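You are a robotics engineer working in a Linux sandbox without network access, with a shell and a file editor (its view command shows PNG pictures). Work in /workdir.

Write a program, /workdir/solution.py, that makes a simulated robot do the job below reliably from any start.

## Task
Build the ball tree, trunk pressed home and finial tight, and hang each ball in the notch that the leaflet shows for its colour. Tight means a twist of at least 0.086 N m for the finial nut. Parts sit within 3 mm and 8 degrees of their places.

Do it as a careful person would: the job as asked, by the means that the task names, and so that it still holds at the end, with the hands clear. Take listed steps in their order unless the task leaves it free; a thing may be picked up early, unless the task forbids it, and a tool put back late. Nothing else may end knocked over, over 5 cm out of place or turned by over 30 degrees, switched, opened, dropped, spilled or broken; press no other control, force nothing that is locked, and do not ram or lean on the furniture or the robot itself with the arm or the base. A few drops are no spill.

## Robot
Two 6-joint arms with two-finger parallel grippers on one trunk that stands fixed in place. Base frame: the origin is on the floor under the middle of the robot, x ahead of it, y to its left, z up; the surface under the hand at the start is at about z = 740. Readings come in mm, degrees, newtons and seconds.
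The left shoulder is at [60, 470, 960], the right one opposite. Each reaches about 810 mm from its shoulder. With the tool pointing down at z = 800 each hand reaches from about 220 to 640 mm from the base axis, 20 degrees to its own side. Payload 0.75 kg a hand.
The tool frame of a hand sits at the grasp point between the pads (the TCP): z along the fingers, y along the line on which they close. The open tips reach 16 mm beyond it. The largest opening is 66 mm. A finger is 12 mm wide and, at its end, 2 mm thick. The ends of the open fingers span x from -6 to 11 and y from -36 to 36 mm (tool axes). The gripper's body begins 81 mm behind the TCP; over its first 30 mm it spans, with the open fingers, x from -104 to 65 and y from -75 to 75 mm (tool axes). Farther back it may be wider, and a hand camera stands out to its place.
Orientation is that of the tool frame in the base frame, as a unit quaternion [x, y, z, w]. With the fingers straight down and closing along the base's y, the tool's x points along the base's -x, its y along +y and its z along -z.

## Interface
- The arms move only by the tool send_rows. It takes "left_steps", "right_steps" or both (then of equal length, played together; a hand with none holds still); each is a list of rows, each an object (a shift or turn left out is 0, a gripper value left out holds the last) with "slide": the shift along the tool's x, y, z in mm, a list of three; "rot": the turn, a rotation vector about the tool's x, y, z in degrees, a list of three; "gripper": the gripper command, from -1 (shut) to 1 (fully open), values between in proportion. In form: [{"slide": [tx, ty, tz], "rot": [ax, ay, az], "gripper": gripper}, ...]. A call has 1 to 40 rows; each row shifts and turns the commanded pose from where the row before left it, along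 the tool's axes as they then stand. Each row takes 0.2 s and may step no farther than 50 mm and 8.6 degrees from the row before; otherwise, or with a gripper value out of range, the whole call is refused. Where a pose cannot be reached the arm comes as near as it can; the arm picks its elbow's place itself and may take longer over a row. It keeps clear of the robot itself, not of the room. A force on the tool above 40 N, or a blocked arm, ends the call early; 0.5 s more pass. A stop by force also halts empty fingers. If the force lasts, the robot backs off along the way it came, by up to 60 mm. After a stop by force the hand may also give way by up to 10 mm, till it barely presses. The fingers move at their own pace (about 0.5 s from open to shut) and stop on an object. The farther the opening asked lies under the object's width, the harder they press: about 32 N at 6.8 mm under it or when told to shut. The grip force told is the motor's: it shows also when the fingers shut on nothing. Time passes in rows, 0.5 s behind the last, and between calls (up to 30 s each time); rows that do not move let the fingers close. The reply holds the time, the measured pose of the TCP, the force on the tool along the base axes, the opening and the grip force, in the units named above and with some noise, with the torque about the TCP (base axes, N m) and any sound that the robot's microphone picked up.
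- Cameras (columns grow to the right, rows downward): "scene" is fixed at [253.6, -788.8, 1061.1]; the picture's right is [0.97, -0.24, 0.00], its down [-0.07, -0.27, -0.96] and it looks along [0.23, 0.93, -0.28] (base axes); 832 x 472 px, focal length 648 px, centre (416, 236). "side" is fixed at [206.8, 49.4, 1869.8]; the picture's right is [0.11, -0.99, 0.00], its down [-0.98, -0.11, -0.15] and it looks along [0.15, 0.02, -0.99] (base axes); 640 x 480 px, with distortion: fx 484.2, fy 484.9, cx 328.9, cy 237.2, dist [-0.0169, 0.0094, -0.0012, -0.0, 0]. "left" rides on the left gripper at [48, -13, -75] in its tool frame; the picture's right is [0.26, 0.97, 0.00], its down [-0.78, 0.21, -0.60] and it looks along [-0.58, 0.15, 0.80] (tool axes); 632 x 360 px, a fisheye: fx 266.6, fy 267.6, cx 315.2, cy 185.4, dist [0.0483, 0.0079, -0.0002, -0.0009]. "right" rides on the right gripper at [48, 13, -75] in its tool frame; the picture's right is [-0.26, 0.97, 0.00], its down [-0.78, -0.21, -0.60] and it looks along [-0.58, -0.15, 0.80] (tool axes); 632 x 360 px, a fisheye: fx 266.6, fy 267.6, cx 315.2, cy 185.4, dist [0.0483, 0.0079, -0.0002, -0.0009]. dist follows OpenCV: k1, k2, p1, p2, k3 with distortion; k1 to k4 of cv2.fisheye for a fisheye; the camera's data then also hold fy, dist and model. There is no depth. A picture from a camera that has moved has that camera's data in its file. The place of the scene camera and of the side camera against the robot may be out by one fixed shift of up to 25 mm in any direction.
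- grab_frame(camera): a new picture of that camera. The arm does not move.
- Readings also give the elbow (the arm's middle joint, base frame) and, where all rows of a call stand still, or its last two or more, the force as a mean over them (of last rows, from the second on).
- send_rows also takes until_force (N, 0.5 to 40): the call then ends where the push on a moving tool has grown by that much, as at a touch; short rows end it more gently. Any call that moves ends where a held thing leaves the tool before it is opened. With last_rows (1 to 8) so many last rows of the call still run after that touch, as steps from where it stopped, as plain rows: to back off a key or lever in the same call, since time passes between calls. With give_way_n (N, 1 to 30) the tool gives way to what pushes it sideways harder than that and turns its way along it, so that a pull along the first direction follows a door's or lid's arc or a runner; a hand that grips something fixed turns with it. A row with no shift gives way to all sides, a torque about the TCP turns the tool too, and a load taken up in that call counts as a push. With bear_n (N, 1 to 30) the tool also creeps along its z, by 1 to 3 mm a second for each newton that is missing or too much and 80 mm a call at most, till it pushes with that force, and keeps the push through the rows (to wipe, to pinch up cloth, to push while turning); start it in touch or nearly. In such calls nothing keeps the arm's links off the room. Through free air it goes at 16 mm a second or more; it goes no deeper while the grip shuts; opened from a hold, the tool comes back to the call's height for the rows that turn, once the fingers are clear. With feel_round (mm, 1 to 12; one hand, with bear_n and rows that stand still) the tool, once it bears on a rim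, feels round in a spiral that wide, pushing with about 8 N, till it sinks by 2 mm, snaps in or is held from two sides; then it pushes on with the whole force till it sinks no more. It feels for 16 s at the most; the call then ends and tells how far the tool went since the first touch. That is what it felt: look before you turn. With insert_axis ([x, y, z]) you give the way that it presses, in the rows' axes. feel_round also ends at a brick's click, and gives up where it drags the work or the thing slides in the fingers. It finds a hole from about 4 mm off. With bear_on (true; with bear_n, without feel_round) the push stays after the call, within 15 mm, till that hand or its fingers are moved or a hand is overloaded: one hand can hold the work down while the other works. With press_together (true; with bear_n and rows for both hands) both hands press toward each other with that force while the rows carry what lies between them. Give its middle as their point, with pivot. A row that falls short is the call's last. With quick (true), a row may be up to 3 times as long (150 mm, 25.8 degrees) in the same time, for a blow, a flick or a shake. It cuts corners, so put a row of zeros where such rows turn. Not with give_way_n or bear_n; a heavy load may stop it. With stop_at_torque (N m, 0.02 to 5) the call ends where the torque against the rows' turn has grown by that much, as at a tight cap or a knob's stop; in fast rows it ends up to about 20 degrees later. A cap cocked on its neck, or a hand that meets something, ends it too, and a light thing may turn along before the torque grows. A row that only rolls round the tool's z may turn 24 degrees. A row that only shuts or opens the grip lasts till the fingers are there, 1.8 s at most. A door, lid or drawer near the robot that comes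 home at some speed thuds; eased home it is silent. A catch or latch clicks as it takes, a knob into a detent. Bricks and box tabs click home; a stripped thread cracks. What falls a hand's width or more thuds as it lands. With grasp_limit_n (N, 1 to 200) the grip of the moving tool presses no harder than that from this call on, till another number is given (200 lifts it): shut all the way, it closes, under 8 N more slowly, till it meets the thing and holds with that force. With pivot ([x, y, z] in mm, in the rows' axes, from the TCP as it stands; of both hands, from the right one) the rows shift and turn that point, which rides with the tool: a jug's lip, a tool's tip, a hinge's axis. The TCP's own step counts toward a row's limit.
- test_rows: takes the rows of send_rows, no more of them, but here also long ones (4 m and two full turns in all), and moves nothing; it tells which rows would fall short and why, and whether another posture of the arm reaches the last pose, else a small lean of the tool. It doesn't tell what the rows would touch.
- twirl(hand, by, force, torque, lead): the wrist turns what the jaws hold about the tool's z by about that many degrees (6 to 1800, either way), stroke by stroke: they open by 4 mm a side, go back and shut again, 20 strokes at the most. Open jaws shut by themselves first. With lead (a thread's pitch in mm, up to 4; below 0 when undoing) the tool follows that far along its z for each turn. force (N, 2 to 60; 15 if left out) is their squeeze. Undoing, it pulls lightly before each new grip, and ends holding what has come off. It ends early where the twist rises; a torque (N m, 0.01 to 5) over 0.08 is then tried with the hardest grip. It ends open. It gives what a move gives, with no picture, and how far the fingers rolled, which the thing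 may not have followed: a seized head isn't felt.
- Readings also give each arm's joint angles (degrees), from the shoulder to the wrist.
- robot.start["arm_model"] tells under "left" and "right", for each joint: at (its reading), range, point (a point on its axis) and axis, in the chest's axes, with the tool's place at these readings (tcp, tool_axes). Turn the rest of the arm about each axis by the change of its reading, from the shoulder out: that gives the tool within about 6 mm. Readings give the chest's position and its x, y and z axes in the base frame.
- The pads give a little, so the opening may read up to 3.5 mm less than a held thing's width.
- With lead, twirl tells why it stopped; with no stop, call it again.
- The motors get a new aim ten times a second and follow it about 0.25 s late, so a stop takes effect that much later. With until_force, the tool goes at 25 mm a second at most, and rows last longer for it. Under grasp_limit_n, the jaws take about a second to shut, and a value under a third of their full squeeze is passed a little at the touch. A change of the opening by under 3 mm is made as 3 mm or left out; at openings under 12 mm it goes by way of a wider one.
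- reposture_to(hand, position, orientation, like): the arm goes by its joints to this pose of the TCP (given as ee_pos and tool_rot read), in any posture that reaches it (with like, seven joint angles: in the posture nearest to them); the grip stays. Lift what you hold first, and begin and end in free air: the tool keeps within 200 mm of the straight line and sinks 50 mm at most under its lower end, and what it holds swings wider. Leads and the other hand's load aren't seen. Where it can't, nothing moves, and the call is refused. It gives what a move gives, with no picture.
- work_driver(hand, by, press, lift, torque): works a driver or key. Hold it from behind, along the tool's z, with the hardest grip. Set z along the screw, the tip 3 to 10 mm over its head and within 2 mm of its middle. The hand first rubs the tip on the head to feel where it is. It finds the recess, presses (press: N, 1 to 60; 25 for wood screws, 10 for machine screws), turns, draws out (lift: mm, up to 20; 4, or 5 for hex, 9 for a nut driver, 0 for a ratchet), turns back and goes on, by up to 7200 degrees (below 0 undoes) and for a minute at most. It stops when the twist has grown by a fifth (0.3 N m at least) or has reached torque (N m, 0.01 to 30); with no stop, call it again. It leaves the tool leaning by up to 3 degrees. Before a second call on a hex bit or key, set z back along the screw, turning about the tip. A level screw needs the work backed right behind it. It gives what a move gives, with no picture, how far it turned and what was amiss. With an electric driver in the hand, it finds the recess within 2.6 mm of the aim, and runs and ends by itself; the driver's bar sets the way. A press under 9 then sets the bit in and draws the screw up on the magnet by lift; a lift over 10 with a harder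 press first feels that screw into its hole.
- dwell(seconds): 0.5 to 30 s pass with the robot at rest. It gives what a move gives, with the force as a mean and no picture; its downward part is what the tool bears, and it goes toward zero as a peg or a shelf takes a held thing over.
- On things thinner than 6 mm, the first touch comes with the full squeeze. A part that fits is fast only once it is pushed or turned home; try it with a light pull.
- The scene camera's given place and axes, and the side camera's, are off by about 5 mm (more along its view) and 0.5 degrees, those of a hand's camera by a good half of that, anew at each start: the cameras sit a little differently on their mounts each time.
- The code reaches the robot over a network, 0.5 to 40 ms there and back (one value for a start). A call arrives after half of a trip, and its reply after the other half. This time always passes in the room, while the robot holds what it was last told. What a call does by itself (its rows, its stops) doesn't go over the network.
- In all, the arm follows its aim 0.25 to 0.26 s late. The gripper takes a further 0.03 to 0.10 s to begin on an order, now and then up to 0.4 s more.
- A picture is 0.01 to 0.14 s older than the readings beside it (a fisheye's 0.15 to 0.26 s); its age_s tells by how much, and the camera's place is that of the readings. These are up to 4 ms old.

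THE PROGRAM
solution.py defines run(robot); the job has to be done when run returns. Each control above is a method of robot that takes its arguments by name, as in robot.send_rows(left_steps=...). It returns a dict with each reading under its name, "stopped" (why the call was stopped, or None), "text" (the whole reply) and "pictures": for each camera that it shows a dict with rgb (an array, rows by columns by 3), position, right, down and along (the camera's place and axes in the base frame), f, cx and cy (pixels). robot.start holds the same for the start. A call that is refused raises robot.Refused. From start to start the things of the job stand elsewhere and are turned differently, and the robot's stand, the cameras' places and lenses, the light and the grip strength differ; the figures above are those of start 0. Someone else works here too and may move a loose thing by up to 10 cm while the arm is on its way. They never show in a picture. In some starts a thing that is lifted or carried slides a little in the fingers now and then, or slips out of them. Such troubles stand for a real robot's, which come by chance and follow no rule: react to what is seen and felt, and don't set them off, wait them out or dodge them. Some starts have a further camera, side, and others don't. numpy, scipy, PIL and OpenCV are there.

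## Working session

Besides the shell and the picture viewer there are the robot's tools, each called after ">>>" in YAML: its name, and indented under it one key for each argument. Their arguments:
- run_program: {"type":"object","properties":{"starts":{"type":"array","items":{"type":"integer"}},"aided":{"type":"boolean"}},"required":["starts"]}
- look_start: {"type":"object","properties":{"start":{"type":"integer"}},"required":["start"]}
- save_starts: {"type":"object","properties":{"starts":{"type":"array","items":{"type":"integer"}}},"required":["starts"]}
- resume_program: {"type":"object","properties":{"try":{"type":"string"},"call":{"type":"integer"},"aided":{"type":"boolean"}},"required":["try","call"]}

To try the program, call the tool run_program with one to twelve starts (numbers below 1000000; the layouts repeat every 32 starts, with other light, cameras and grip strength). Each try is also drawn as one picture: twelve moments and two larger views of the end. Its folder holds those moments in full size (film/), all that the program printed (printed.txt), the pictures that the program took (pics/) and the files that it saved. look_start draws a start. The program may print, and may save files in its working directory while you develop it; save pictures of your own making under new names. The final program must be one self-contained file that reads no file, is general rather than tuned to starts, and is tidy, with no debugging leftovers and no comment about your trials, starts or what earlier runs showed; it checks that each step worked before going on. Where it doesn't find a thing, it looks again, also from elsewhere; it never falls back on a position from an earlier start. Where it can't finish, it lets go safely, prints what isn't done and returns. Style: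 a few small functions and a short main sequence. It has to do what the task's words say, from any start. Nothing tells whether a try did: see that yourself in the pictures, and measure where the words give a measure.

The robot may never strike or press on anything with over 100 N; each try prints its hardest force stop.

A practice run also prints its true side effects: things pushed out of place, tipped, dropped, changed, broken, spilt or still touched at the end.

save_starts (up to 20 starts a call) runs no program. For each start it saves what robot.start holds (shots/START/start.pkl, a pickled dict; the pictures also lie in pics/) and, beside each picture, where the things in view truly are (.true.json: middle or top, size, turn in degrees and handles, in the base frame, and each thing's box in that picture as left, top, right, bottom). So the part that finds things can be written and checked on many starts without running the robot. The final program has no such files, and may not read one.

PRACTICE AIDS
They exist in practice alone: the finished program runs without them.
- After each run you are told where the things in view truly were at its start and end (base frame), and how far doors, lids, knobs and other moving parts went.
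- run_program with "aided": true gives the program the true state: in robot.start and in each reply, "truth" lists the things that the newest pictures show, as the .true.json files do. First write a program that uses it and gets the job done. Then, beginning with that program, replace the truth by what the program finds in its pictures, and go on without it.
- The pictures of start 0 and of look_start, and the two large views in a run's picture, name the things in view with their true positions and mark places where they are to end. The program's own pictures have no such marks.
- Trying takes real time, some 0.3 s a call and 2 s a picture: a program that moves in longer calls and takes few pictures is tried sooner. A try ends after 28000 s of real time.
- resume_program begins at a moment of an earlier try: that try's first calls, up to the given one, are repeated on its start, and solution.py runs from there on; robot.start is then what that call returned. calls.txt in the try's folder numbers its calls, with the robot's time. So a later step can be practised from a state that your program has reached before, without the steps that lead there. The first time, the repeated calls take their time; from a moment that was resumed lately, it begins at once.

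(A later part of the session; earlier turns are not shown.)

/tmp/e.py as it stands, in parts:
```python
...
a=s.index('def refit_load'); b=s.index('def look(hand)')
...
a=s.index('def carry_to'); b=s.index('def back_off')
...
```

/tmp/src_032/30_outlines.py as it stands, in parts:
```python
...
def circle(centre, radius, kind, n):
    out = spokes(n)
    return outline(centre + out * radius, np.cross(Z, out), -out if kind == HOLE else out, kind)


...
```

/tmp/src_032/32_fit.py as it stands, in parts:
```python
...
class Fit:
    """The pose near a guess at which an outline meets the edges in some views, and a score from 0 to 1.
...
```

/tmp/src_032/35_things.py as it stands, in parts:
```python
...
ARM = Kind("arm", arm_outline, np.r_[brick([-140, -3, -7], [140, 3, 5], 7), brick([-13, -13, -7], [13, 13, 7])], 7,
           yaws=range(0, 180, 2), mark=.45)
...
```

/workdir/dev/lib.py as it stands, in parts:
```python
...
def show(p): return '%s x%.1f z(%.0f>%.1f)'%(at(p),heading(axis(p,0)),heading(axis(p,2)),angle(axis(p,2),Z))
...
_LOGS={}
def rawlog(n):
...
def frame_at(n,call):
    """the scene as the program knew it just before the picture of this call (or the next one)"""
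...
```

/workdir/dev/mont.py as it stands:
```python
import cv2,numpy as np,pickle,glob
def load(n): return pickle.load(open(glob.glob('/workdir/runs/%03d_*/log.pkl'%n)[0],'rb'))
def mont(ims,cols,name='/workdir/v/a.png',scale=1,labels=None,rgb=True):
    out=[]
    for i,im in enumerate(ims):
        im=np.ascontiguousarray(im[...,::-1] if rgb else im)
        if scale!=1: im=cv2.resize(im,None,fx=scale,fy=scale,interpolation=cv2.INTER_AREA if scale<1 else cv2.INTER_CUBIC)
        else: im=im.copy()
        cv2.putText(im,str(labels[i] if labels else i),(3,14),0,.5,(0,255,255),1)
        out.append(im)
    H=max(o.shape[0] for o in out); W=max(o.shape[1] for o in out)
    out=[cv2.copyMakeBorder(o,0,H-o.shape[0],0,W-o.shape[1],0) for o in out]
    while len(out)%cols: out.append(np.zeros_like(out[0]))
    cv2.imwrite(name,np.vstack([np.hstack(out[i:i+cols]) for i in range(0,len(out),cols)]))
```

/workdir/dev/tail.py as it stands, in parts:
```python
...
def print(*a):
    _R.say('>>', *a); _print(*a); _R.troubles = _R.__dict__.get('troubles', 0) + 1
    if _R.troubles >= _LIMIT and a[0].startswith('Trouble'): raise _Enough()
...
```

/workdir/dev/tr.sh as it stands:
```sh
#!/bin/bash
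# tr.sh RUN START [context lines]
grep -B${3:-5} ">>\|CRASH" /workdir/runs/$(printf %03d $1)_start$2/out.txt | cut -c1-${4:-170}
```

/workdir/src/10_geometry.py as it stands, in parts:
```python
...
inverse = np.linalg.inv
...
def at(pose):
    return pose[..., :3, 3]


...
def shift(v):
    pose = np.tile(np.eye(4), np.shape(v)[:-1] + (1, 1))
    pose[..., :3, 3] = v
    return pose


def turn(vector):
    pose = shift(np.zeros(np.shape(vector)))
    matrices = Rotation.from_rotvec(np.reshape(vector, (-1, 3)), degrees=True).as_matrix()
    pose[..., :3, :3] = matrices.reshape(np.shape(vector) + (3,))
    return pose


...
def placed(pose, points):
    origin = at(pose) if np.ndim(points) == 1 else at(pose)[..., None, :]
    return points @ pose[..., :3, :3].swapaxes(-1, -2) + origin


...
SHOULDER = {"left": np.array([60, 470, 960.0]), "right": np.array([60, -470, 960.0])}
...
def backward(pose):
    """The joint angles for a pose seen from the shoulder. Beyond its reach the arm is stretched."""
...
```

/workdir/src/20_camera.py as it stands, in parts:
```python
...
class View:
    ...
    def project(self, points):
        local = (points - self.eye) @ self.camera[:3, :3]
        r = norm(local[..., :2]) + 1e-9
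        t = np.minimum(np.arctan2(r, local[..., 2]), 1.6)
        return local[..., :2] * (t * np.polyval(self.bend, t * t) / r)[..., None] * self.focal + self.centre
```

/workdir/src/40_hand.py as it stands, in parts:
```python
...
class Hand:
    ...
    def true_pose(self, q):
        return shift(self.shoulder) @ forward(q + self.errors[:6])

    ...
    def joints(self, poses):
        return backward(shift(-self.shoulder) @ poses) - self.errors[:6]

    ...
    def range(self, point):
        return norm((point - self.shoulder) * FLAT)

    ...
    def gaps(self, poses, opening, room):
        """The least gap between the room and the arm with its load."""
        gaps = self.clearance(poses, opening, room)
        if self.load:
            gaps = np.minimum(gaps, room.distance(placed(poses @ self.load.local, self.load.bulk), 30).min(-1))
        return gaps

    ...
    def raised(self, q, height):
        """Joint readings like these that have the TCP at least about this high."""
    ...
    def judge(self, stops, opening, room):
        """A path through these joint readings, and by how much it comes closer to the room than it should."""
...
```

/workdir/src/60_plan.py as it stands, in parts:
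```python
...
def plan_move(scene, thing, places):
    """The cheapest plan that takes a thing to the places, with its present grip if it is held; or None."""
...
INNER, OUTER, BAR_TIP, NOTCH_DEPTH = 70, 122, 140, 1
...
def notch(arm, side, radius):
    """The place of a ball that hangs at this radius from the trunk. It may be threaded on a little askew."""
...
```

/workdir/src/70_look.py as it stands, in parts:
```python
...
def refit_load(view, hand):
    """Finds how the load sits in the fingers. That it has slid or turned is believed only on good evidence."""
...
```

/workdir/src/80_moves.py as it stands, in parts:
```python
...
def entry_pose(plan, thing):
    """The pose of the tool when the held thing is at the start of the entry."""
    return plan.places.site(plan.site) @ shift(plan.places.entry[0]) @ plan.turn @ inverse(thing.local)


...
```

```bash
cd /workdir; dev/tr.sh 34 3 8 210 | head -90
```

```text
[176 333s]   examined base true-7+0-0 y-82 t0
[176 333s]  PICK base left PRESS_GRIPS cost291 lean16>16 to table [540.  85. 768.] x170 z(0>0)
[179 344s]    sight base 0.58/0.9 1.00/0.8 [ 0.  -0.1 -0.6] 1.4deg 
[186 352s]    creep [-0.5 -0.7 -0.5] n6 [-1.1  0.   2.7] 
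[197 362s]    load 0.64 max0.65/16 [ 1.3 -0.3 -0.7] 0.4deg w8.9 true-6-0-1 y-82 t1
[197 362s]   picked true-6-0-1 y-82 t1
[197 362s]  PUT base left PRESS_GRIPS cost287 lean15>16 to table [540.  85. 768.] x170 z(0>0)
[201 375s]    load 0.23 max0.72/16 [13.8 -0.9  6.3] 6.5deg w8.9 true-6-1-1 y-11 t6
[201 375s] >> Trouble: the left hand cannot reach there.
--
[503 748s]    creep [ 1.6 -1.  24.5] n6 [-10.9   5.5  -1.9] STUCK
[505 750s]    creep [0.3 0.3 0.4] n2 [-7.7  4.4 -2.4] 
[508 752s]    creep [-0.1 -0.3 -0.7] n3 [-8.7  4.7 -4.2] 
[508 752s]    CAUGHT true-6+1+2 y84 t1 true-5+3+3 y-11 t0
[511 754s]    load 0.71 max0.78/16 [-0.4  0.2  1. ] 0.6deg w25.0 true-6+1+2 y80 t1
[514 757s]    load 0.69 max0.69/16 [ 0.2  0.1 -1.1] 1.2deg w25.0 true-6+1+2 y80 t1
[514 757s]    sight base 0.49/0.4 1.00/0.1 [ 0.8  0.7 -0.9] 2.2deg 
[514 757s]    aimed 0.27/25 [ 7.1  6.1 -0.9] yaw-2.2 dy -1 -2
[514 757s] >> Trouble: the left hand cannot reach there.
--
[1618 2395s]    load 0.74 max0.74/16 [-1.8  0.1 -0.3] 0.9deg w29.5 true-7+1+1 y118 t1
[1618 2395s]   picked true-7+1+1 y118 t1
[1618 2395s]  PUT yellow ball left RING_GRIPS cost23 lean32>30 to arm [376.4 382.5 905.6] x125 z(-142>0)
[1625 2419s]    load 0.12 max0.58/71 [-4.1  0.7 -4.3] 22.1deg w27.6 true-5-2-2 y-163 t117
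[1629 2425s]    load 0.15 max0.29/71 [0. 0. 0.] 0.0deg w26.9 true-18-20+12 y-126 t155
[1633 2430s]    load 0.12 max0.28/71 [0. 0. 0.] 0.0deg w26.9 true-19-21+0 y-130 t159
[1633 2430s]    sight arm 1.00/0.0 0.00/0.0 0.00/0.0 1.00/0.0 [ 0.3  0.5 -1. ] 0.2deg 
[1633 2430s]    aimed 0.00/0 [ 0.4  0.5 -1.2] yaw-0.0 dy -1 -1 +0
[1633 2430s] >> Trouble: the left hand cannot reach there.
[1633 2430s]  PUT yellow ball left RING_GRIPS cost89 lean90>52 to arm [376.7 383.  904.4] x125 z(93>0)
[1636 2445s] >> Trouble: the left hand cannot reach there.
[1636 2445s]  PUT yellow ball left RING_GRIPS cost106 lean86>42 to arm [376.7 383.  904.4] x125 z(3>36)
[1639 2449s] >> Trouble: the left hand cannot reach there.
[1639 2449s]  PUT yellow ball left RING_GRIPS cost105 lean92>36 to arm [376.7 383.  904.4] x113 z(-125>36)
[1641 2453s] STOP stopped in row 8 (left hand): the arm was blocked (upper arm on something outside); the commanded pose is now the measured one [-4.0, -1.7, -1.4] [0.2, 0.8, -0.5]
[1641 2453s] >> Trouble: the left hand was stopped.
[1641 2453s]  PUT yellow ball left RING_GRIPS cost151 lean88>61 to arm [376.7 383.  904.4] x137 z(47>30)
[1642 2455s] STOP stopped in row 5 (left hand): the arm was blocked (upper arm on something outside); the commanded pose is now the measured one [-8.7, -2.4, -4.7] [0.5, -0.3, 0.6]
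[1642 2455s] >> Trouble: the left hand was stopped.
[1642 2455s]  PUT yellow ball left RING_GRIPS cost159 lean82>49 to arm [376.7 383.  904.4] x125 z(-133>31)
[1643 2458s] STOP stopped in row 5 (left hand): the arm was blocked (upper arm on something outside); the commanded pose is now the measured one [-13.6, -5.4, -8.9] [0.4, -1.0, -1.1]
[1643 2458s] >> Trouble: the left hand was stopped.
```

```bash
cd /workdir; cat > /tmp/a.py <<'E'
import sys; sys.path.insert(0,'/workdir/dev')
from lib import *
L=[l for l in rawlog((34,3))[1:] if l[0]!='note']
for c in range(1615,1627):
    n,k,r=L[c-1]
    if n=='grab_frame': continue
    print(c,n,len(k.get('left_steps',[])),len(k.get('right_steps',[])),r['left_ee_pos'],r['left_joint angles'],[l for l in r['text'].split('\n') if 'reach' in l or 'row' in l])
# replay rows
from scipy.spatial.transform import Rotation as R
for c in (1622,1623):
    n,k,r=L[c-1]; p=L[c-2][2]
    if 'left_steps' not in k: continue
    P=shift(np.array(p['left_ee_pos'])-SHOULDER['left']); P[:3,:3]=R.from_quat(p['left_tool_rot']).as_matrix()
    for row in k['left_steps']:
        P=P@shift(row['slide'])@turn(row['rot']); print(c,at(P)+SHOULDER['left'],backward(P))
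E
python3 /tmp/a.py
```

```text
1615 send_rows 3 0 [463.2, -66.9, 841.7] [52.1, 54.8, 0.0, 48.6, 4.8, 46.5, -15.8] []
1616 send_rows 2 0 [462.9, -66.5, 841.3] [52.0, 54.8, 0.0, 49.0, 5.2, 46.3, -16.2] []
1617 dwell 0 0 [462.8, -66.4, 841.2] [52.0, 54.7, 0.0, 49.1, 5.3, 46.2, -16.2] []
1619 send_rows 40 0 [534.6, 390.0, 1438.9] [15.6, 0.9, 0.0, 47.0, -19.3, 50.2, -90.1] []
1620 send_rows 40 0 [187.2, 632.0, 1524.1] [-28.9, -25.0, 0.0, 40.6, -24.0, 82.0, -147.6] ['left hand out of reach, approached as far as the arm can: row 14 (row 14: the arm is stretched; short by 16.0 mm and 3.0 degrees)']
1621 send_rows 4 0 [186.7, 632.2, 1524.3] [-28.0, -25.0, 0.0, 40.5, -25.1, 82.1, -147.5] ['left hand out of reach, approached as far as the arm can: row 1 (row 1: the arm is stretched; short by 28.0 mm and 5.0 degrees)']
1622 send_rows 40 0 [184.5, 631.4, 1525.2] [-27.5, -25.1, 0.0, 40.4, -25.6, 82.3, -147.4] ['left hand out of reach, approached as far as the arm can: row 1 (row 1: the arm is stretched; short by 45.0 mm and 8.0 degrees)']
1623 send_rows 8 0 [226.3, 690.4, 1491.1] [-55.1, -5.3, 0.0, 16.3, 3.0, 98.8, -146.8] ['left hand out of reach, approached as far as the arm can: row 5 (row 5: the arm is stretched; short by 6.0 mm and 1.0 degrees)']
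1624 dwell 0 0 [226.4, 690.7, 1491.3] [-55.1, -4.7, 0.0, 15.0, 3.0, 99.4, -146.8] []
1626 send_rows 40 0 [183.3, 630.9, 1521.0] [-42.2, -23.4, 0.0, 36.7, -10.5, 85.4, -150.1] ['left hand out of reach, approached as far as the arm can: row 3 (row 3: the arm is stretched; short by 45.0 mm and 7.0 degrees)']
1622 [ 160.1  594.8 1525.5] [-125.2  -28.1   53.5  176.9  114.8  156.2]
1622 [ 133.6  557.4 1526.8] [-128.9  -27.4   61.7  179.2  117.1  160.7]
1622 [ 107.   520.1 1528. ] [-130.7  -25.3   67.1  179.   118.   164.5]
1622 [  80.4  482.7 1529.3] [-132.1  -22.4   70.5  177.8  117.9  167.7]
1622 [  53.8  445.3 1530.5] [-133.3  -18.8   72.3  176.   117.   170.7]
1622 [  27.3  407.9 1531.8] [-134.5  -14.8   72.7  173.6  115.2  173.5]
1622 [   0.7  370.6 1533. ] [-135.5  -10.4   71.7  170.8  112.6  176.1]
1622 [ -25.9  333.2 1534.3] [-136.6   -5.8   69.3  167.7  109.1  178.8]
1622 [ -52.4  295.8 1535.5] [-137.5   -0.9   65.6  164.3  104.8 -178.2]
1622 [ -79.   258.4 1536.8] [-138.3    4.5   60.2  160.6   99.5 -174.8]
1622 [-105.6  221.  1538. ] [-139.1   10.4   52.7  156.5   93.2 -170.5]
1622 [-132.2  183.7 1539.3] [-139.7   17.8   41.8  151.8   85.4 -164.8]
1622 [-158.7  146.3 1540.5] [-140.2   31.3   17.6  145.3   72.4 -154.1]
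1622 [-185.3  108.9 1541.7] [-140.5   35.7   11.2  138.5   67.9 -146.8]
1622 [-174.3  124.3 1541.6] [-140.4   35.2   11.2  141.1   68.4 -149.3]
1622 [-163.3  139.8 1541.2] [-140.2   34.6   11.2  143.6   69.1 -151.7]
1622 [-151.8  155.6 1540.5] [-140.1   25.3   28.8  147.4   77.4 -159.1]
1622 [-142.   171.3 1541.5] [-139.8   20.3   37.5  150.3   81.6 -163.5]
1622 [-130.9  186.9 1541.1] [-139.6   16.5   43.7  152.6   85.4 -166.7]
1622 [-119.7  202.5 1540.7] [-139.4   13.3   48.7  154.6   88.8 -169.4]
1622 [-108.5  218.1 1540.3] [-139.1   10.4   52.8  156.4   91.8 -171.7]
1622 [ -96.9  233.3 1539.8] [-138.8    7.7   56.4  158.    94.6 -173.7]
1622 [ -85.6  249.  1539.4] [-138.5    5.2   59.4  159.7   97.1 -175.6]
1622 [ -74.3  264.7 1539.1] [-138.2    2.8   62.1  161.3   99.5 -177.2]
1622 [ -62.9  280.5 1538.8] [-137.8    0.6   64.4  162.8  101.7 -178.8]
1622 [ -51.5  296.2 1538.5] [-137.5   -1.6   66.4  164.3  103.7  179.8]
1622 [ -40.1  312.1 1538.2] [-137.1   -3.8   68.1  165.7  105.6  178.5]
1622 [ -28.7  327.9 1537.9] [-136.7   -5.8   69.6  167.1  107.3  177.2]
1622 [ -17.2  343.9 1537.6] [-136.3   -7.9   70.7  168.4  108.9  176. ]
1622 [  -5.8  359.8 1537.3] [-135.9   -9.8   71.7  169.8  110.3  174.9]
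1622 [   5.7  375.9 1537. ] [-135.5  -11.7   72.4  171.   111.6  173.8]
1622 [  20.6  393.3 1536.8] [-134.3  -14.3   73.7  172.1  112.5  172.4]
1622 [  31.9  409.6 1536.5] [-133.8  -16.1   73.8  173.3  113.4  171.3]
1622 [  43.2  425.9 1536.2] [-133.3  -17.8   73.7  174.3  114.3  170.1]
1622 [  54.5  442.3 1535.9] [-132.9  -19.4   73.3  175.3  114.9  169. ]
1622 [  65.7  458.7 1535.5] [-132.4  -21.    72.7  176.2  115.5  167.8]
1622 [  77.   475.2 1535. ] [-131.9  -22.4   71.8  177.1  115.9  167.3]
1622 [  88.2  491.6 1534.4] [-131.4  -23.8   70.6  177.8  116.1  166. ]
1622 [  99.3  508.1 1533.7] [-130.9  -25.    69.1  178.5  116.2  164.7]
1622 [ 110.5  524.6 1533. ] [-130.3  -26.1   67.3  179.   116.2  163.4]
1623 [ 194.2  646.7 1517. ] [ 47.4 -22.1  38.    6.   83.4 150.8]
1623 [ 203.8  662.  1508.7] [ 50.4 -18.7  35.    3.4  86.  150.1]
1623 [ 213.4  677.2 1500.3] [ 51.7 -14.8  31.1   2.3  89.1 149. ]
1623 [ 222.9  692.3 1491.9] [ 52.6  -9.9  25.1   1.5  93.3 147.7]
1623 [ 232.4  707.3 1483.3] [ 53.4  -1.   11.2   1.  101.4 146.5]
1623 [ 241.8  722.1 1474.7] [ 53.9   1.   11.2   0.4 102.6 145.1]
1623 [ 251.3  736.8 1466.1] [ 54.5   3.   11.2  -0.2 103.8 143.7]
1623 [ 251.3  736.8 1466.1] [ 54.5   3.   11.2  -0.2 103.8 143.7]
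```

```bash
cd /workdir; sed -n '/^\[1170/,/^\[1240/p' runs/034_start0/out.txt | cut -c1-150 | head -5; awk -F'[][ ]' '$2>1180 && $2<1245' runs/034_start0/out.txt | cut -c1-160; awk -F'[][ ]' '$2>1296 && $2<1420' runs/034_start0/out.txt | cut -c1-160 | head -30
```

```text
[1184 1814s]    creep [-0.1 -0.2  0.4] n6 [-6.   7.3  1. ] 
[1188 1820s]    load 0.59 max0.60/16 [-0.4  0.3  0. ] 0.5deg w29.9 true-6-3+0 y164 t1
[1188 1820s]   picked true-6-3+0 y164 t1
[1188 1820s]  PUT red ball left RING_GRIPS cost18 lean16>15 to arm [376.6 255.2 859.2] x36 z(32>0)
[1192 1827s]    load 0.45 max0.52/16 [-3.2  0.2  5.7] 2.5deg w29.9 true-4-1+7 y36 t0
[1195 1830s]    load 0.48 max0.49/16 [-0.4  0.3  0.1] 0.5deg w29.9 true-5-1+7 y36 t0
[1198 1833s]    load 0.47 max0.53/16 [-0.1  0.   0.7] 0.3deg w29.9 true-5-2+8 y36 t0
[1198 1833s]    sight arm 0.88/0.1 0.80/0.1 [ 0.7 -0.9  1.1] 0.2deg 
[1198 1833s]    aimed 0.94/97 [ 0.7 -0.9  0.6] yaw-0.0 dy -1 -0 +0
[1210 1846s]    creep [-0.5 -0.5 -0. ] n10 [-5.2  0.6 -1.4] 
[1226 1861s]    creep [ 4.5  5.8 -0.4] n16 [-9.3 -0.3  0.9] 
[1230 1865s]    creep [-0.4  0.9 -0.5] n4 [-4.4 -2.5  2.4] 
[1240 1882s]    locate base 0.55 [482.8 333.7 767.8] x31 z(24>1)
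[1240 1882s]    sight base 0.57/0.7 0.80/0.9 [ 0.  0. -0.] 0.0deg 
[1240 1882s]    found base [49.  38.  -0.9] 0.4deg true-4-4-0 y37 t0
[1240 1882s]    entry 0.32 [58.7 -0.4  9.9]
[1240 1882s]    share 0.72
[1240 1882s]   examined red ball true+1+2-10 y55 t2
[1240 1882s]  PICK red ball left RING_GRIPS cost23 lean13>14 to arm [426.6 292.7 859.5] x-144 z(15>1)
[1243 1899s]    sight red ball 0.86/0.1 0.93/0.4 [ 0.1 -0.9 -1.8] 0.3deg 
[1297 1998s] STOP stopped in row 7 (left hand): the held thing left the tool; the commanded pose is now the measured one [-2.8, 1.8, -0.4] [0.7, 0.0, 0.1]
[1297 1998s] >> Trouble: the left hand was stopped.
[1300 2002s] LOOK AGAIN
[1375 2139s]    locate base 0.49 [484.5 326.9 768.2] x31 z(-52>1)
[1375 2139s]    sight base 0.60/0.5 0.79/0.7 [-0. -0. -0.] 0.2deg 
[1375 2139s]    found base [ 2.7 -6.6  0.2] 5.9deg true-5-4+0 y31 t0
[1375 2139s]    locate block 0.95 [586.3 540.3 763.7] x76 z(-9>1)
[1375 2139s]    sight block 0.95/0.9 0.95/0.9 [-0.  -0.1  0.1] 0.3deg 
[1375 2139s]    found block [-0.1 -0.5  0.8] 0.9deg true-4-4+2 y-104 t0
[1375 2139s]    locate board 1.00 [ 469.  -108.2  759.9] x-2 z(41>0)
[1375 2139s]    sight board 1.00/0.8 1.00/0.8 [0. 0. 0.] 0.0deg 
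[1375 2139s]    found board [ 0.4  0.  -0.2] 0.1deg 
[1375 2139s]    locate red ball 0.87 [323.5 213.5 758.4] x-91 z(-175>95)
[1375 2139s]    share 0.79
[1375 2139s]    locate cream ball 0.69 [537.4  59.7 751.9] x-173 z(86>102)
[1375 2139s]    share 0.69
[1375 2139s]    locate yellow ball 0.44 [728.1 123.6 807.3] x165 z(166>1)
[1375 2139s]    share 0.55
[1375 2139s]    locate blue ball 0.62 [612.6   8.7 808.2] x156 z(137>1)
[1375 2139s]    share 0.72
[1375 2139s]    locate blue ball 0.47 [449.4 -15.7 809.3] x101 z(49>1)
[1375 2139s]    share 0.73
[1375 2139s]    locate yellow ball 0.40 [ 648.6 -115.8  807.7] x41 z(154>2)
[1375 2139s]    share 0.51
[1375 2139s]    locate cream ball 0.57 [ 313.7 -253.7  750.1] x35 z(-112>109)
[1375 2139s]    share 0.34
[1381 2170s]    locate red ball 0.88 [323.  213.5 759.1] x-90 z(-175>94)
[1381 2170s]    share 0.77
[1381 2170s]   examined red ball true-5-3-1 y88 t95
[1381 2170s]  PICK red ball left SPHERE_GRIPS cost97 lean40>50 to block [588.6 536.7 823.2] x106 z(-62>6)
```

```bash
cd /workdir; cat > /tmp/a.py <<'E'
import sys; sys.path.insert(0,'/workdir/dev')
from lib import *
L=[l for l in rawlog((34,3))[1:] if l[0]!='note']
n,k,r=L[1619]; print({a:b for a,b in r.items() if a not in('text','pictures','truth')}); print(r['text'][-700:])
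print([L[c][2]['time'] for c in range(1616,1624) if 'time' in L[c][2]])
P=shift(np.array(L[1616][2]['left_ee_pos'])-SHOULDER['left']); P[:3,:3]=Rotation.from_quat(L[1616][2]['left_tool_rot']).as_matrix()
for c in (1619,1620):
    for i,row in enumerate(L[c-1][1]['left_steps']):
        P=P@shift(row['slide'])@turn(row['rot'])
        if i%4==1: print(c,i+1,at(P)+SHOULDER['left'],backward(P))
import glob,collections
cnt=collections.Counter()
for s in (0,1,2,3,5,13,17,23):
    for i,(n,k,r) in enumerate([l for l in rawlog((34,s))[1:] if l[0]!='note']):
        for l in r.get('text','').split('\n'):
            if 'out of reach' in l: print(s,i+1,len(k.get('left_steps',k.get('right_steps',[]))),l[:5],l[55:190])
    import lib; lib._LOGS.clear()
E
python3 /tmp/a.py
```

```text
{'stopped': None, 'time': 2414.2, 'left_ee_pos': [187.2, 632.0, 1524.1], 'left_tool_rot': [0.575, 0.474, 0.649, -0.154], 'left_contact_force': [0.8, 1.7, -7.2], 'left_torque': [0.08, -0.01, -0.06], 'left_grip_width': 29.5, 'left_grasp_force': 15.5, 'left_joint angles': [-28.9, -25.0, 0.0, 40.6, -24.0, 82.0, -147.6], 'left_elbow': [-4.0, 434.8, 1257.0], 'left hand out of reach, approached as far as the arm can': 'row 14 (row 14: the arm is stretched; short by 16.0 mm and 3.0 degrees)', 'right_ee_pos': [304.1, -512.2, 1087.7], 'right_tool_rot': [0.091, 0.996, 0.004, -0.019], 'right_contact_force': [0.5, -0.4, 0.7], 'right_torque': [0.01, 0.02, 0.04], 'right_grip_width': 65.5, 'right_grasp_force': 0.0, 'right_joint angles': [-9.9, -19.4, 0.0, 104.7, 0.2, 96.9, 0.4], 'right_elbow': [17.1, -463.0, 1262.9], "left joints allow a turn about the tool's z of": [30.0, -320.0], 'chest position': [0.1, -0.1, 960.0], 'chest axes': [[1.0, 0.0, 0.0], [0.0, 1.0, 0.0], [0.0, 0.0, 1.0]]}
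rce: 15.5
left_joint angles: [-28.9, -25.0, 0.0, 40.6, -24.0, 82.0, -147.6]
left_elbow: [-4.0, 434.8, 1257.0]
left hand out of reach, approached as far as the arm can: row 14 (row 14: the arm is stretched; short by 16.0 mm and 3.0 degrees)
right_ee_pos: [304.1, -512.2, 1087.7]
right_tool_rot: [0.091, 0.996, 0.004, -0.019]
right_contact_force: [0.5, -0.4, 0.7]
right_torque: [0.01, 0.02, 0.04]
right_grip_width: 65.5
right_grasp_force: 0.0
right_joint angles: [-9.9, -19.4, 0.0, 104.7, 0.2, 96.9, 0.4]
right_elbow: [17.1, -463.0, 1262.9]
left joints allow a turn about the tool's z of: [30.0, -320.0]
chest position: [0.1, -0.1, 960.0]
chest axes: [[1.0, 0.0, 0.0], [0.0, 1.0, 0.0], [0.0, 0.0, 1.0]]
[2395.1, 2410.8, 2414.2, 2414.9, 2416.0, 2418.3, 2419.3]
1619 2 [445.4 -93.2 876.7] [-55.3  51.5  50.3  -1.8  42.4  17. ]
1619 6 [ 391.  -152.5  992.2] [-63.2  42.8  52.3   7.6  32.4  19.8]
1619 10 [ 339.8 -179.6 1074. ] [-68.4  37.   53.7  13.6  25.8  22. ]
1619 14 [ 278.9 -193.2 1156.7] [-73.5  31.1  55.1  19.3  19.1  24.4]
1619 18 [ 274.7 -180.  1214.4] [-73.6  27.2  54.8  22.   17.   27.7]
1619 22 [ 358.5 -124.  1250.5] [-65.8  23.7  53.6  22.5  21.8  35.8]
1619 26 [ 428.7  -55.8 1285.6] [-58.   20.2  52.4  22.8  26.5  44.1]
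1619 30 [ 483.3   21.6 1319.5] [-50.4  16.7  51.2  23.   31.3  52.6]
1619 34 [ 528.4  125.9 1359.6] [-41.   12.3  49.5  23.1  37.2  63.3]
1619 38 [ 544.5  294.7 1417.5] [-26.4   5.   47.   23.6  46.8  80.5]
1620 2 [ 499.2  442.8 1465.7] [-12.6  -2.4  44.4  24.6  56.4  97.7]
1620 6 [ 408.3  549.6 1502.3] [ -0.7  -9.7  41.7  27.3  66.3 114.7]
1620 10 [ 294.2  603.4 1525.9] [  3.7 -16.9  38.8  37.3  77.2 130.3]
1620 14 [ 180.5  602.  1535.5] [-78.1 -20.3  35.9 131.3 105.  146.4]
1620 18 [ 215.8  617.4 1500. ] [-11.3 -24.1  44.3  61.2  91.9 139.1]
1620 22 [ 311.6  628.4 1417.4] [ 21.5 -23.3  60.5  16.3  78.1 134.3]
1620 26 [ 385.   609.5 1316.4] [ 21.7 -21.4  76.3   2.9  71.  124.9]
1620 30 [ 427.1  567.8 1206.9] [ 18.3 -19.3  92.   -7.1  64.4 114.7]
1620 34 [ 433.4  513.5 1097.7] [ 13.8 -17.1 107.6 -16.1  58.1 104.3]
1620 38 [403.7 457.5 996.6] [  8.9 -14.9 123.2 -24.6  51.8  93.8]
3 1620 40 left  n: row 14 (row 14: the arm is stretched; short by 16.0 mm and 3.0 degrees)
3 1621 4 left  n: row 1 (row 1: the arm is stretched; short by 28.0 mm and 5.0 degrees)
3 1622 40 left  n: row 1 (row 1: the arm is stretched; short by 45.0 mm and 8.0 degrees)
3 1623 8 left  n: row 5 (row 5: the arm is stretched; short by 6.0 mm and 1.0 degrees)
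3 1626 40 left  n: row 3 (row 3: the arm is stretched; short by 45.0 mm and 7.0 degrees)
3 1630 40 left  n: row 5 (row 5: the arm is stretched; short by 35.0 mm and 5.0 degrees)
3 1631 5 left  n: row 2 (row 2: the arm is stretched; short by 18.0 mm and 3.0 degrees)
3 1634 40 left  n: row 6 (row 6: joint 6 at its end (1 is at the shoulder); short by 47.0 mm and 9.0 degrees)
3 1635 40 left  n: row 26 (row 26: joint 2 at its end (1 is at the shoulder); short by 6.0 mm and 4.0 degrees)
3 1636 12 left  n: row 1 (row 1: joint 2 at its end (1 is at the shoulder); short by 17.0 mm and 3.0 degrees)
3 1637 40 left  n: row 1 (row 1: joint 2 at its end (1 is at the shoulder); short by 35.0 mm and 8.0 degrees)
3 1638 40 left  n: row 1 (row 1: joint 2 at its end (1 is at the shoulder); short by 3.0 mm and 4.0 degrees)
3 1640 40 left  n: row 2 (row 2: joint 2 at its end (1 is at the shoulder); short by 8.0 mm and 2.0 degrees)
17 1374 13 left  n: row 12 (row 12: the arm would meet the robot's body; short by 0.0 mm and 5.0 degrees)
```

```bash
cd /workdir; cat > /tmp/a.py <<'E'
import sys; sys.path.insert(0,'/workdir/dev')
from lib import *
sc,v=frame_at((34,3),1618); h=v.hand; ball=h.load
arms=[t for t in sc.things if t.kind is ARM]; up=max(arms,key=lambda a:at(a.pose)[2])
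for t in sc.things: print(t.kind.name,t.holder and getattr(t.holder,'side',None) or t.holder and t.holder.kind.name,show(t.pose))
goals=[notch(up,s,OUTER) for s in (0,180)]
for g in goals:
    p=plan_move(sc,ball,g)
    if not p: continue
    e=entry_pose(p,ball); print(p.cost,show(e),h.joints(e),h.q)
    room=sc.room(); end=h.joints(e)
    for height in [0, 860, 900, 950, 1000, 1050, 1100, 1160, 1230]:
        b=h.raised(h.q,height),h.raised(end,height); c,path,st=h.judge(np.array([h.q,*b,end]),h.width,room); P=h.true_pose(path); gp=h.gaps(P,h.width,room)
        print(height,'%.1f'%c,gp.round().astype(int)[[0,1,2,3,4,5,-6,-5,-4,-3,-2,-1]],gp.min(),at(P[gp.argmin()]))
E
python3 /tmp/a.py
```

```text
base None [446.9 283.  768.9] x-144.7 z(-142>0.2)
board None [ 376.7 -261.   759.5] x-0.1 z(31>0.9)
block None [375.3 409.8 766.7] x80.2 z(-151>0.2)
trunk base [446.9 283.  768.9] x-144.7 z(-142>0.2)
arm base [446.7 282.8 871.9] x-144.6 z(-142>0.2)
arm base [446.5 282.7 917.9] x-54.9 z(-142>0.2)
bead base [446.6 282.7 894.9] x125.3 z(-142>0.2)
bead base [446.5 282.6 940.9] x35.3 z(-142>0.2)
red ball arm [390.1 243.8 857.9] x-137.9 z(68>2.9)
blue ball arm [486.7 226.1 906.1] x-55.5 z(-147>1.1)
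cream ball arm [346.1 211.4 860.8] x-148.8 z(-91>0.6)
yellow ball left [468.5 -65.9 839.4] x117.1 z(146>1.1)
red ball arm [503.2 323.2 860.8] x40.0 z(131>2.7)
blue ball arm [405.9 340.1 906.1] x128.4 z(-149>2.6)
cream ball arm [545.9 353.7 861.2] x32.9 z(134>2.5)
yellow ball None [ 542.3 -197.2  807.6] x-169.5 z(-127>0.6)
finial base [446.4 282.6 970.4] x-54.7 z(-142>0.2)
29.23758089140922 [540.  149.8 923.7] x137.1 z(-41>148.7) [-32.9  28.   82.2  -5.5  40.5  15.9] [-52.   54.5  49.4  -5.2  46.   16.1]
0 5.1 [25 25 25 25 25 25 25 25 13  7 12 12] 7.022007810631692 [538.8 124.6 917.1]
860 3.9 [25 25 25 25 25 25 25 25 15  8 12 12] 8.218511779647361 [538.7 124.6 918.5]
900 -0.0 [25 25 25 25 25 25 25 25 20 12 12 12] 11.560618494749285 [540.  149.8 923.7]
950 7.8 [25 25 25 25 25 25 25 21  4  4 12 12] 4.394526612414994 [539.3 148.6 950.1]
1000 9.7 [25 25 25 25 25 25 18 18  5  6 12 12] 4.999998865016597 [539.9 146.6 974.6]
1050 6.4 [25 25 25 25 25 25 25 21  8  7 12 12] 7.161853088181779 [542.2 146.7 948.5]
1100 4.0 [25 25 25 25 25 25 25 18 11  9 12 12] 9.480304037468137 [543.7 145.9 945.1]
1160 1.8 [25 25 25 25 25 25 25 18 12 11 12 12] 10.750792295891852 [544.4 145.5 943. ]
1230 6.3 [25 25 25 25 25 25 25 24  9  7 12 12] 7.459687175879975 [542.5 146.4 949.6]
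23.092072642911788 [353.6 414.8 923.7] x125.1 z(-53>148.7) [  5.8 -13.6 138.7 -37.3  46.6  88.1] [-52.   54.5  49.4  -5.2  46.   16.1]
0 40.9 [25 25 25 25 25 25 -4  0 -2  3 17 17] -17.1538852072832 [512.9 214.3 918.7]
860 41.8 [25 25 25 25 25 25 -4  1 -1  4 17 17] -17.183481015264096 [512.2 213.6 924.9]
900 35.7 [25 25 25 25 25 25 -3  1  1  3 17 17] -13.683067986377319 [508.6 222.7 944.3]
950 25.0 [25 25 25 25 25 25  2  2  2  4 17 17] -2.27520248223193 [417.7 366.2 975.5]
1000 21.4 [25 25 25 25 25 25 18 18  1  1 17 17] 0.6041749066763489 [ 465.   288.6 1044.3]
1050 19.9 [25 25 25 25 25 25 25 16  1  1 17 17] 1.4395841078187306 [366.7 403.6 980.8]
1100 20.1 [25 25 25 25 25 25 25 17  1  2 17 17] 1.2332906386388784 [370.9 404.5 979.2]
1160 20.3 [25 25 25 25 25 25 25 14  1  1 17 17] 0.6887235343884883 [374.8 405.9 974.6]
1230 20.0 [25 25 25 25 25 25 25  8  1  3 17 17] 0.8830717638114524 [377.2 407.7 967.1]
```

```bash
cd /workdir; cat dev/dry2.py; cat > /tmp/a.py <<'E'
import sys; sys.path.insert(0,'/workdir/dev')
from lib import *
def ov(v,shape,pose,f=None,scale=4,box=(230,60,430,260)):
    x0,y0,x1,y1=box; im=cv2.resize(v.rgb[y0:y1,x0:x1],None,fx=scale,fy=scale,interpolation=cv2.INTER_CUBIC)
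    uv=v.project(placed(pose,shape(placed(inverse(pose),v.eye))[:,:3]))
    g=Fit([v],shape,pose,[.01]*6,(2,))
    for u,gd in zip(uv,g.good): cv2.circle(im,tuple(np.round((u-[x0,y0]+.5)*scale).astype(int).tolist()),2,(0,255,0) if gd>.5 else (255,0,255),-1)
    return im
if __name__=='__main__':
  ims=[]
  for c in (1188,1192,1195):
    sc,v=frame_at((34,0),c); h=v.hand; L=h.load
    ims.append(ov(v,ball_outline,L.pose,scale=3))
    if c==1192: refit_load(v,h); ims.append(ov(v,ball_outline,L.pose,scale=3))
  mont(ims,2)
E
cp /tmp/a.py dev/ov.py; python3 /tmp/a.py
```

```text
import sys; sys.path.insert(0,'/workdir/dev')
from dry import *
PL=[]; BAD=[]
def apply(t,p,log,G=()):
    pick=t.pose@p.grip; t.give_to(None); t.pose=p.places.site(p.site)@p.turn
    if t.kind in BALL_KINDS and p.places.keeps: t.pose=p.places.site(p.site)
    kind='' if p.places in G else 'H' if p.places.holder else 'T' if t.tilt<45 else 'L'
    log.append('%s%d>%d%s'%(p.hand.side[0],lean(pick),lean(t.pose@p.grip),kind))
    if p.places.keeps: t.give_to(p.places.holder); t.seat=p.places,p.site
    else: t.seat=None
def aside(sc,others,log):
    for o in others:
        o.rest=o.pose; p=next_move(sc,o,[])
        if p: log.append('['+o.kind.name[:3]); apply(o,p,log); log[-2:]=[log[-2]+log[-1]+']']; return True
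def do(sc,t,goal,log):
    for k in range(6):
        G=goal()
        if t.kind is not BASE and not t.holder and not on_its_tail(t) and aside(sc,filter(on_its_tail,neighbours(sc,t,4)),log): continue
        t.rest=t.pose; p=next_move(sc,t,G) if t.kind is not BASE else cheapest_plan(sc,t,G)
        if not p:
            log.append('N')
            if t.kind is not BASE and aside(sc,neighbours(sc,t,150),log): continue
            log.append('NOPLAN'); BAD.append(1); t.kind is BASE or why(sc,t); PL.append(plot(sc,None)); return None
        apply(t,p,log,G)
        if p.places in G: return p
    log.append('CYCLE'); BAD.append(1); PL.append(plot(sc,None))
def job(s,seed=0):
    sc=fake(s,seed); out=[]; L=sc.hands[0]; t0=time.time(); BAD.clear(); sc.trunk.seat=socket(sc.block),0
    def step(name,t,goal):
        log=[]; p=do(sc,t,goal,log)
        if len(log)>1 or not p or 'V' in sys.argv: out.append(name+':'+','.join(log))
        return p
    def cost(): return station_costs(sc,sc.base.middle[None],np.array([heading(axis(sc.base.pose,0))]))[0,0]
    of=lambda k:sorted([t for t in sc.things if t.kind is k],key=lambda t:norm(t.middle-sc.base.middle))
    def mv(g):
        c=cost(); best=stations(sc,g).costs.min()
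        if c>best+25: step('mv',sc.base,lambda:[stations(sc,g)])
    step('tr',sc.trunk,lambda:[socket(sc.base)]); mv(PRESS_GRIPS)
    A,B=of(ARM),of(BEAD)
    step('a',A[0],lambda:[on_trunk(sc.base,LOWER_ARM,7,about(Z,[0,180]),HUB_GRIPS)])
    step('b',B[0],lambda:[on_trunk(sc.base,LOWER_BEAD,16,about(Z,range(0,360,90)),BEAD_GRIPS)])
    step('a',A[1],lambda:[on_trunk(sc.base,UPPER_ARM,7,about(Z,[90,270]),HUB_GRIPS)])
    mv(SHANK_TOP_GRIPS)
    step('b',B[1],lambda:[on_trunk(sc.base,UPPER_BEAD,16,about(Z,range(0,360,90)),BEAD_GRIPS)])
    step('n',of(NUT)[0],lambda:[on_stud(sc.base)])
    if not np.isfinite(grip_costs(L,of(NUT)[0].pose,NUT_TOP_GRIPS,sc.room(aim=of(NUT)[0]))).any(): out.append('NOTIGHT')
    mv(TREE_GRIPS)
    out.append('@%d,%d c%d'%(*sc.base.middle[:2],cost()))
    for col,arm,r in () if BAD or 'T' in sys.argv else (('red',A[0],70),('blue',A[1],70),('cream',A[0],122),('yellow',A[1],122)):
        free=[notch(arm,side,r) for side in (0,180)]
        for t in of(BALLS[col]):
            p=step(col[0].upper()+('_' if t.tilt>45 else ''),t,lambda:free)
            if p: free.remove(p.places)
    print(s,'BAD' if BAD else '',' '.join(out),'%.0fs'%(time.time()-t0),flush=True)
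if __name__=='__main__':
    for s in eval(sys.argv[1]): job(s,int(os.environ.get('SEED',0)))
    if PL: mont(PL[:6],2,scale=.6,rgb=False)
```

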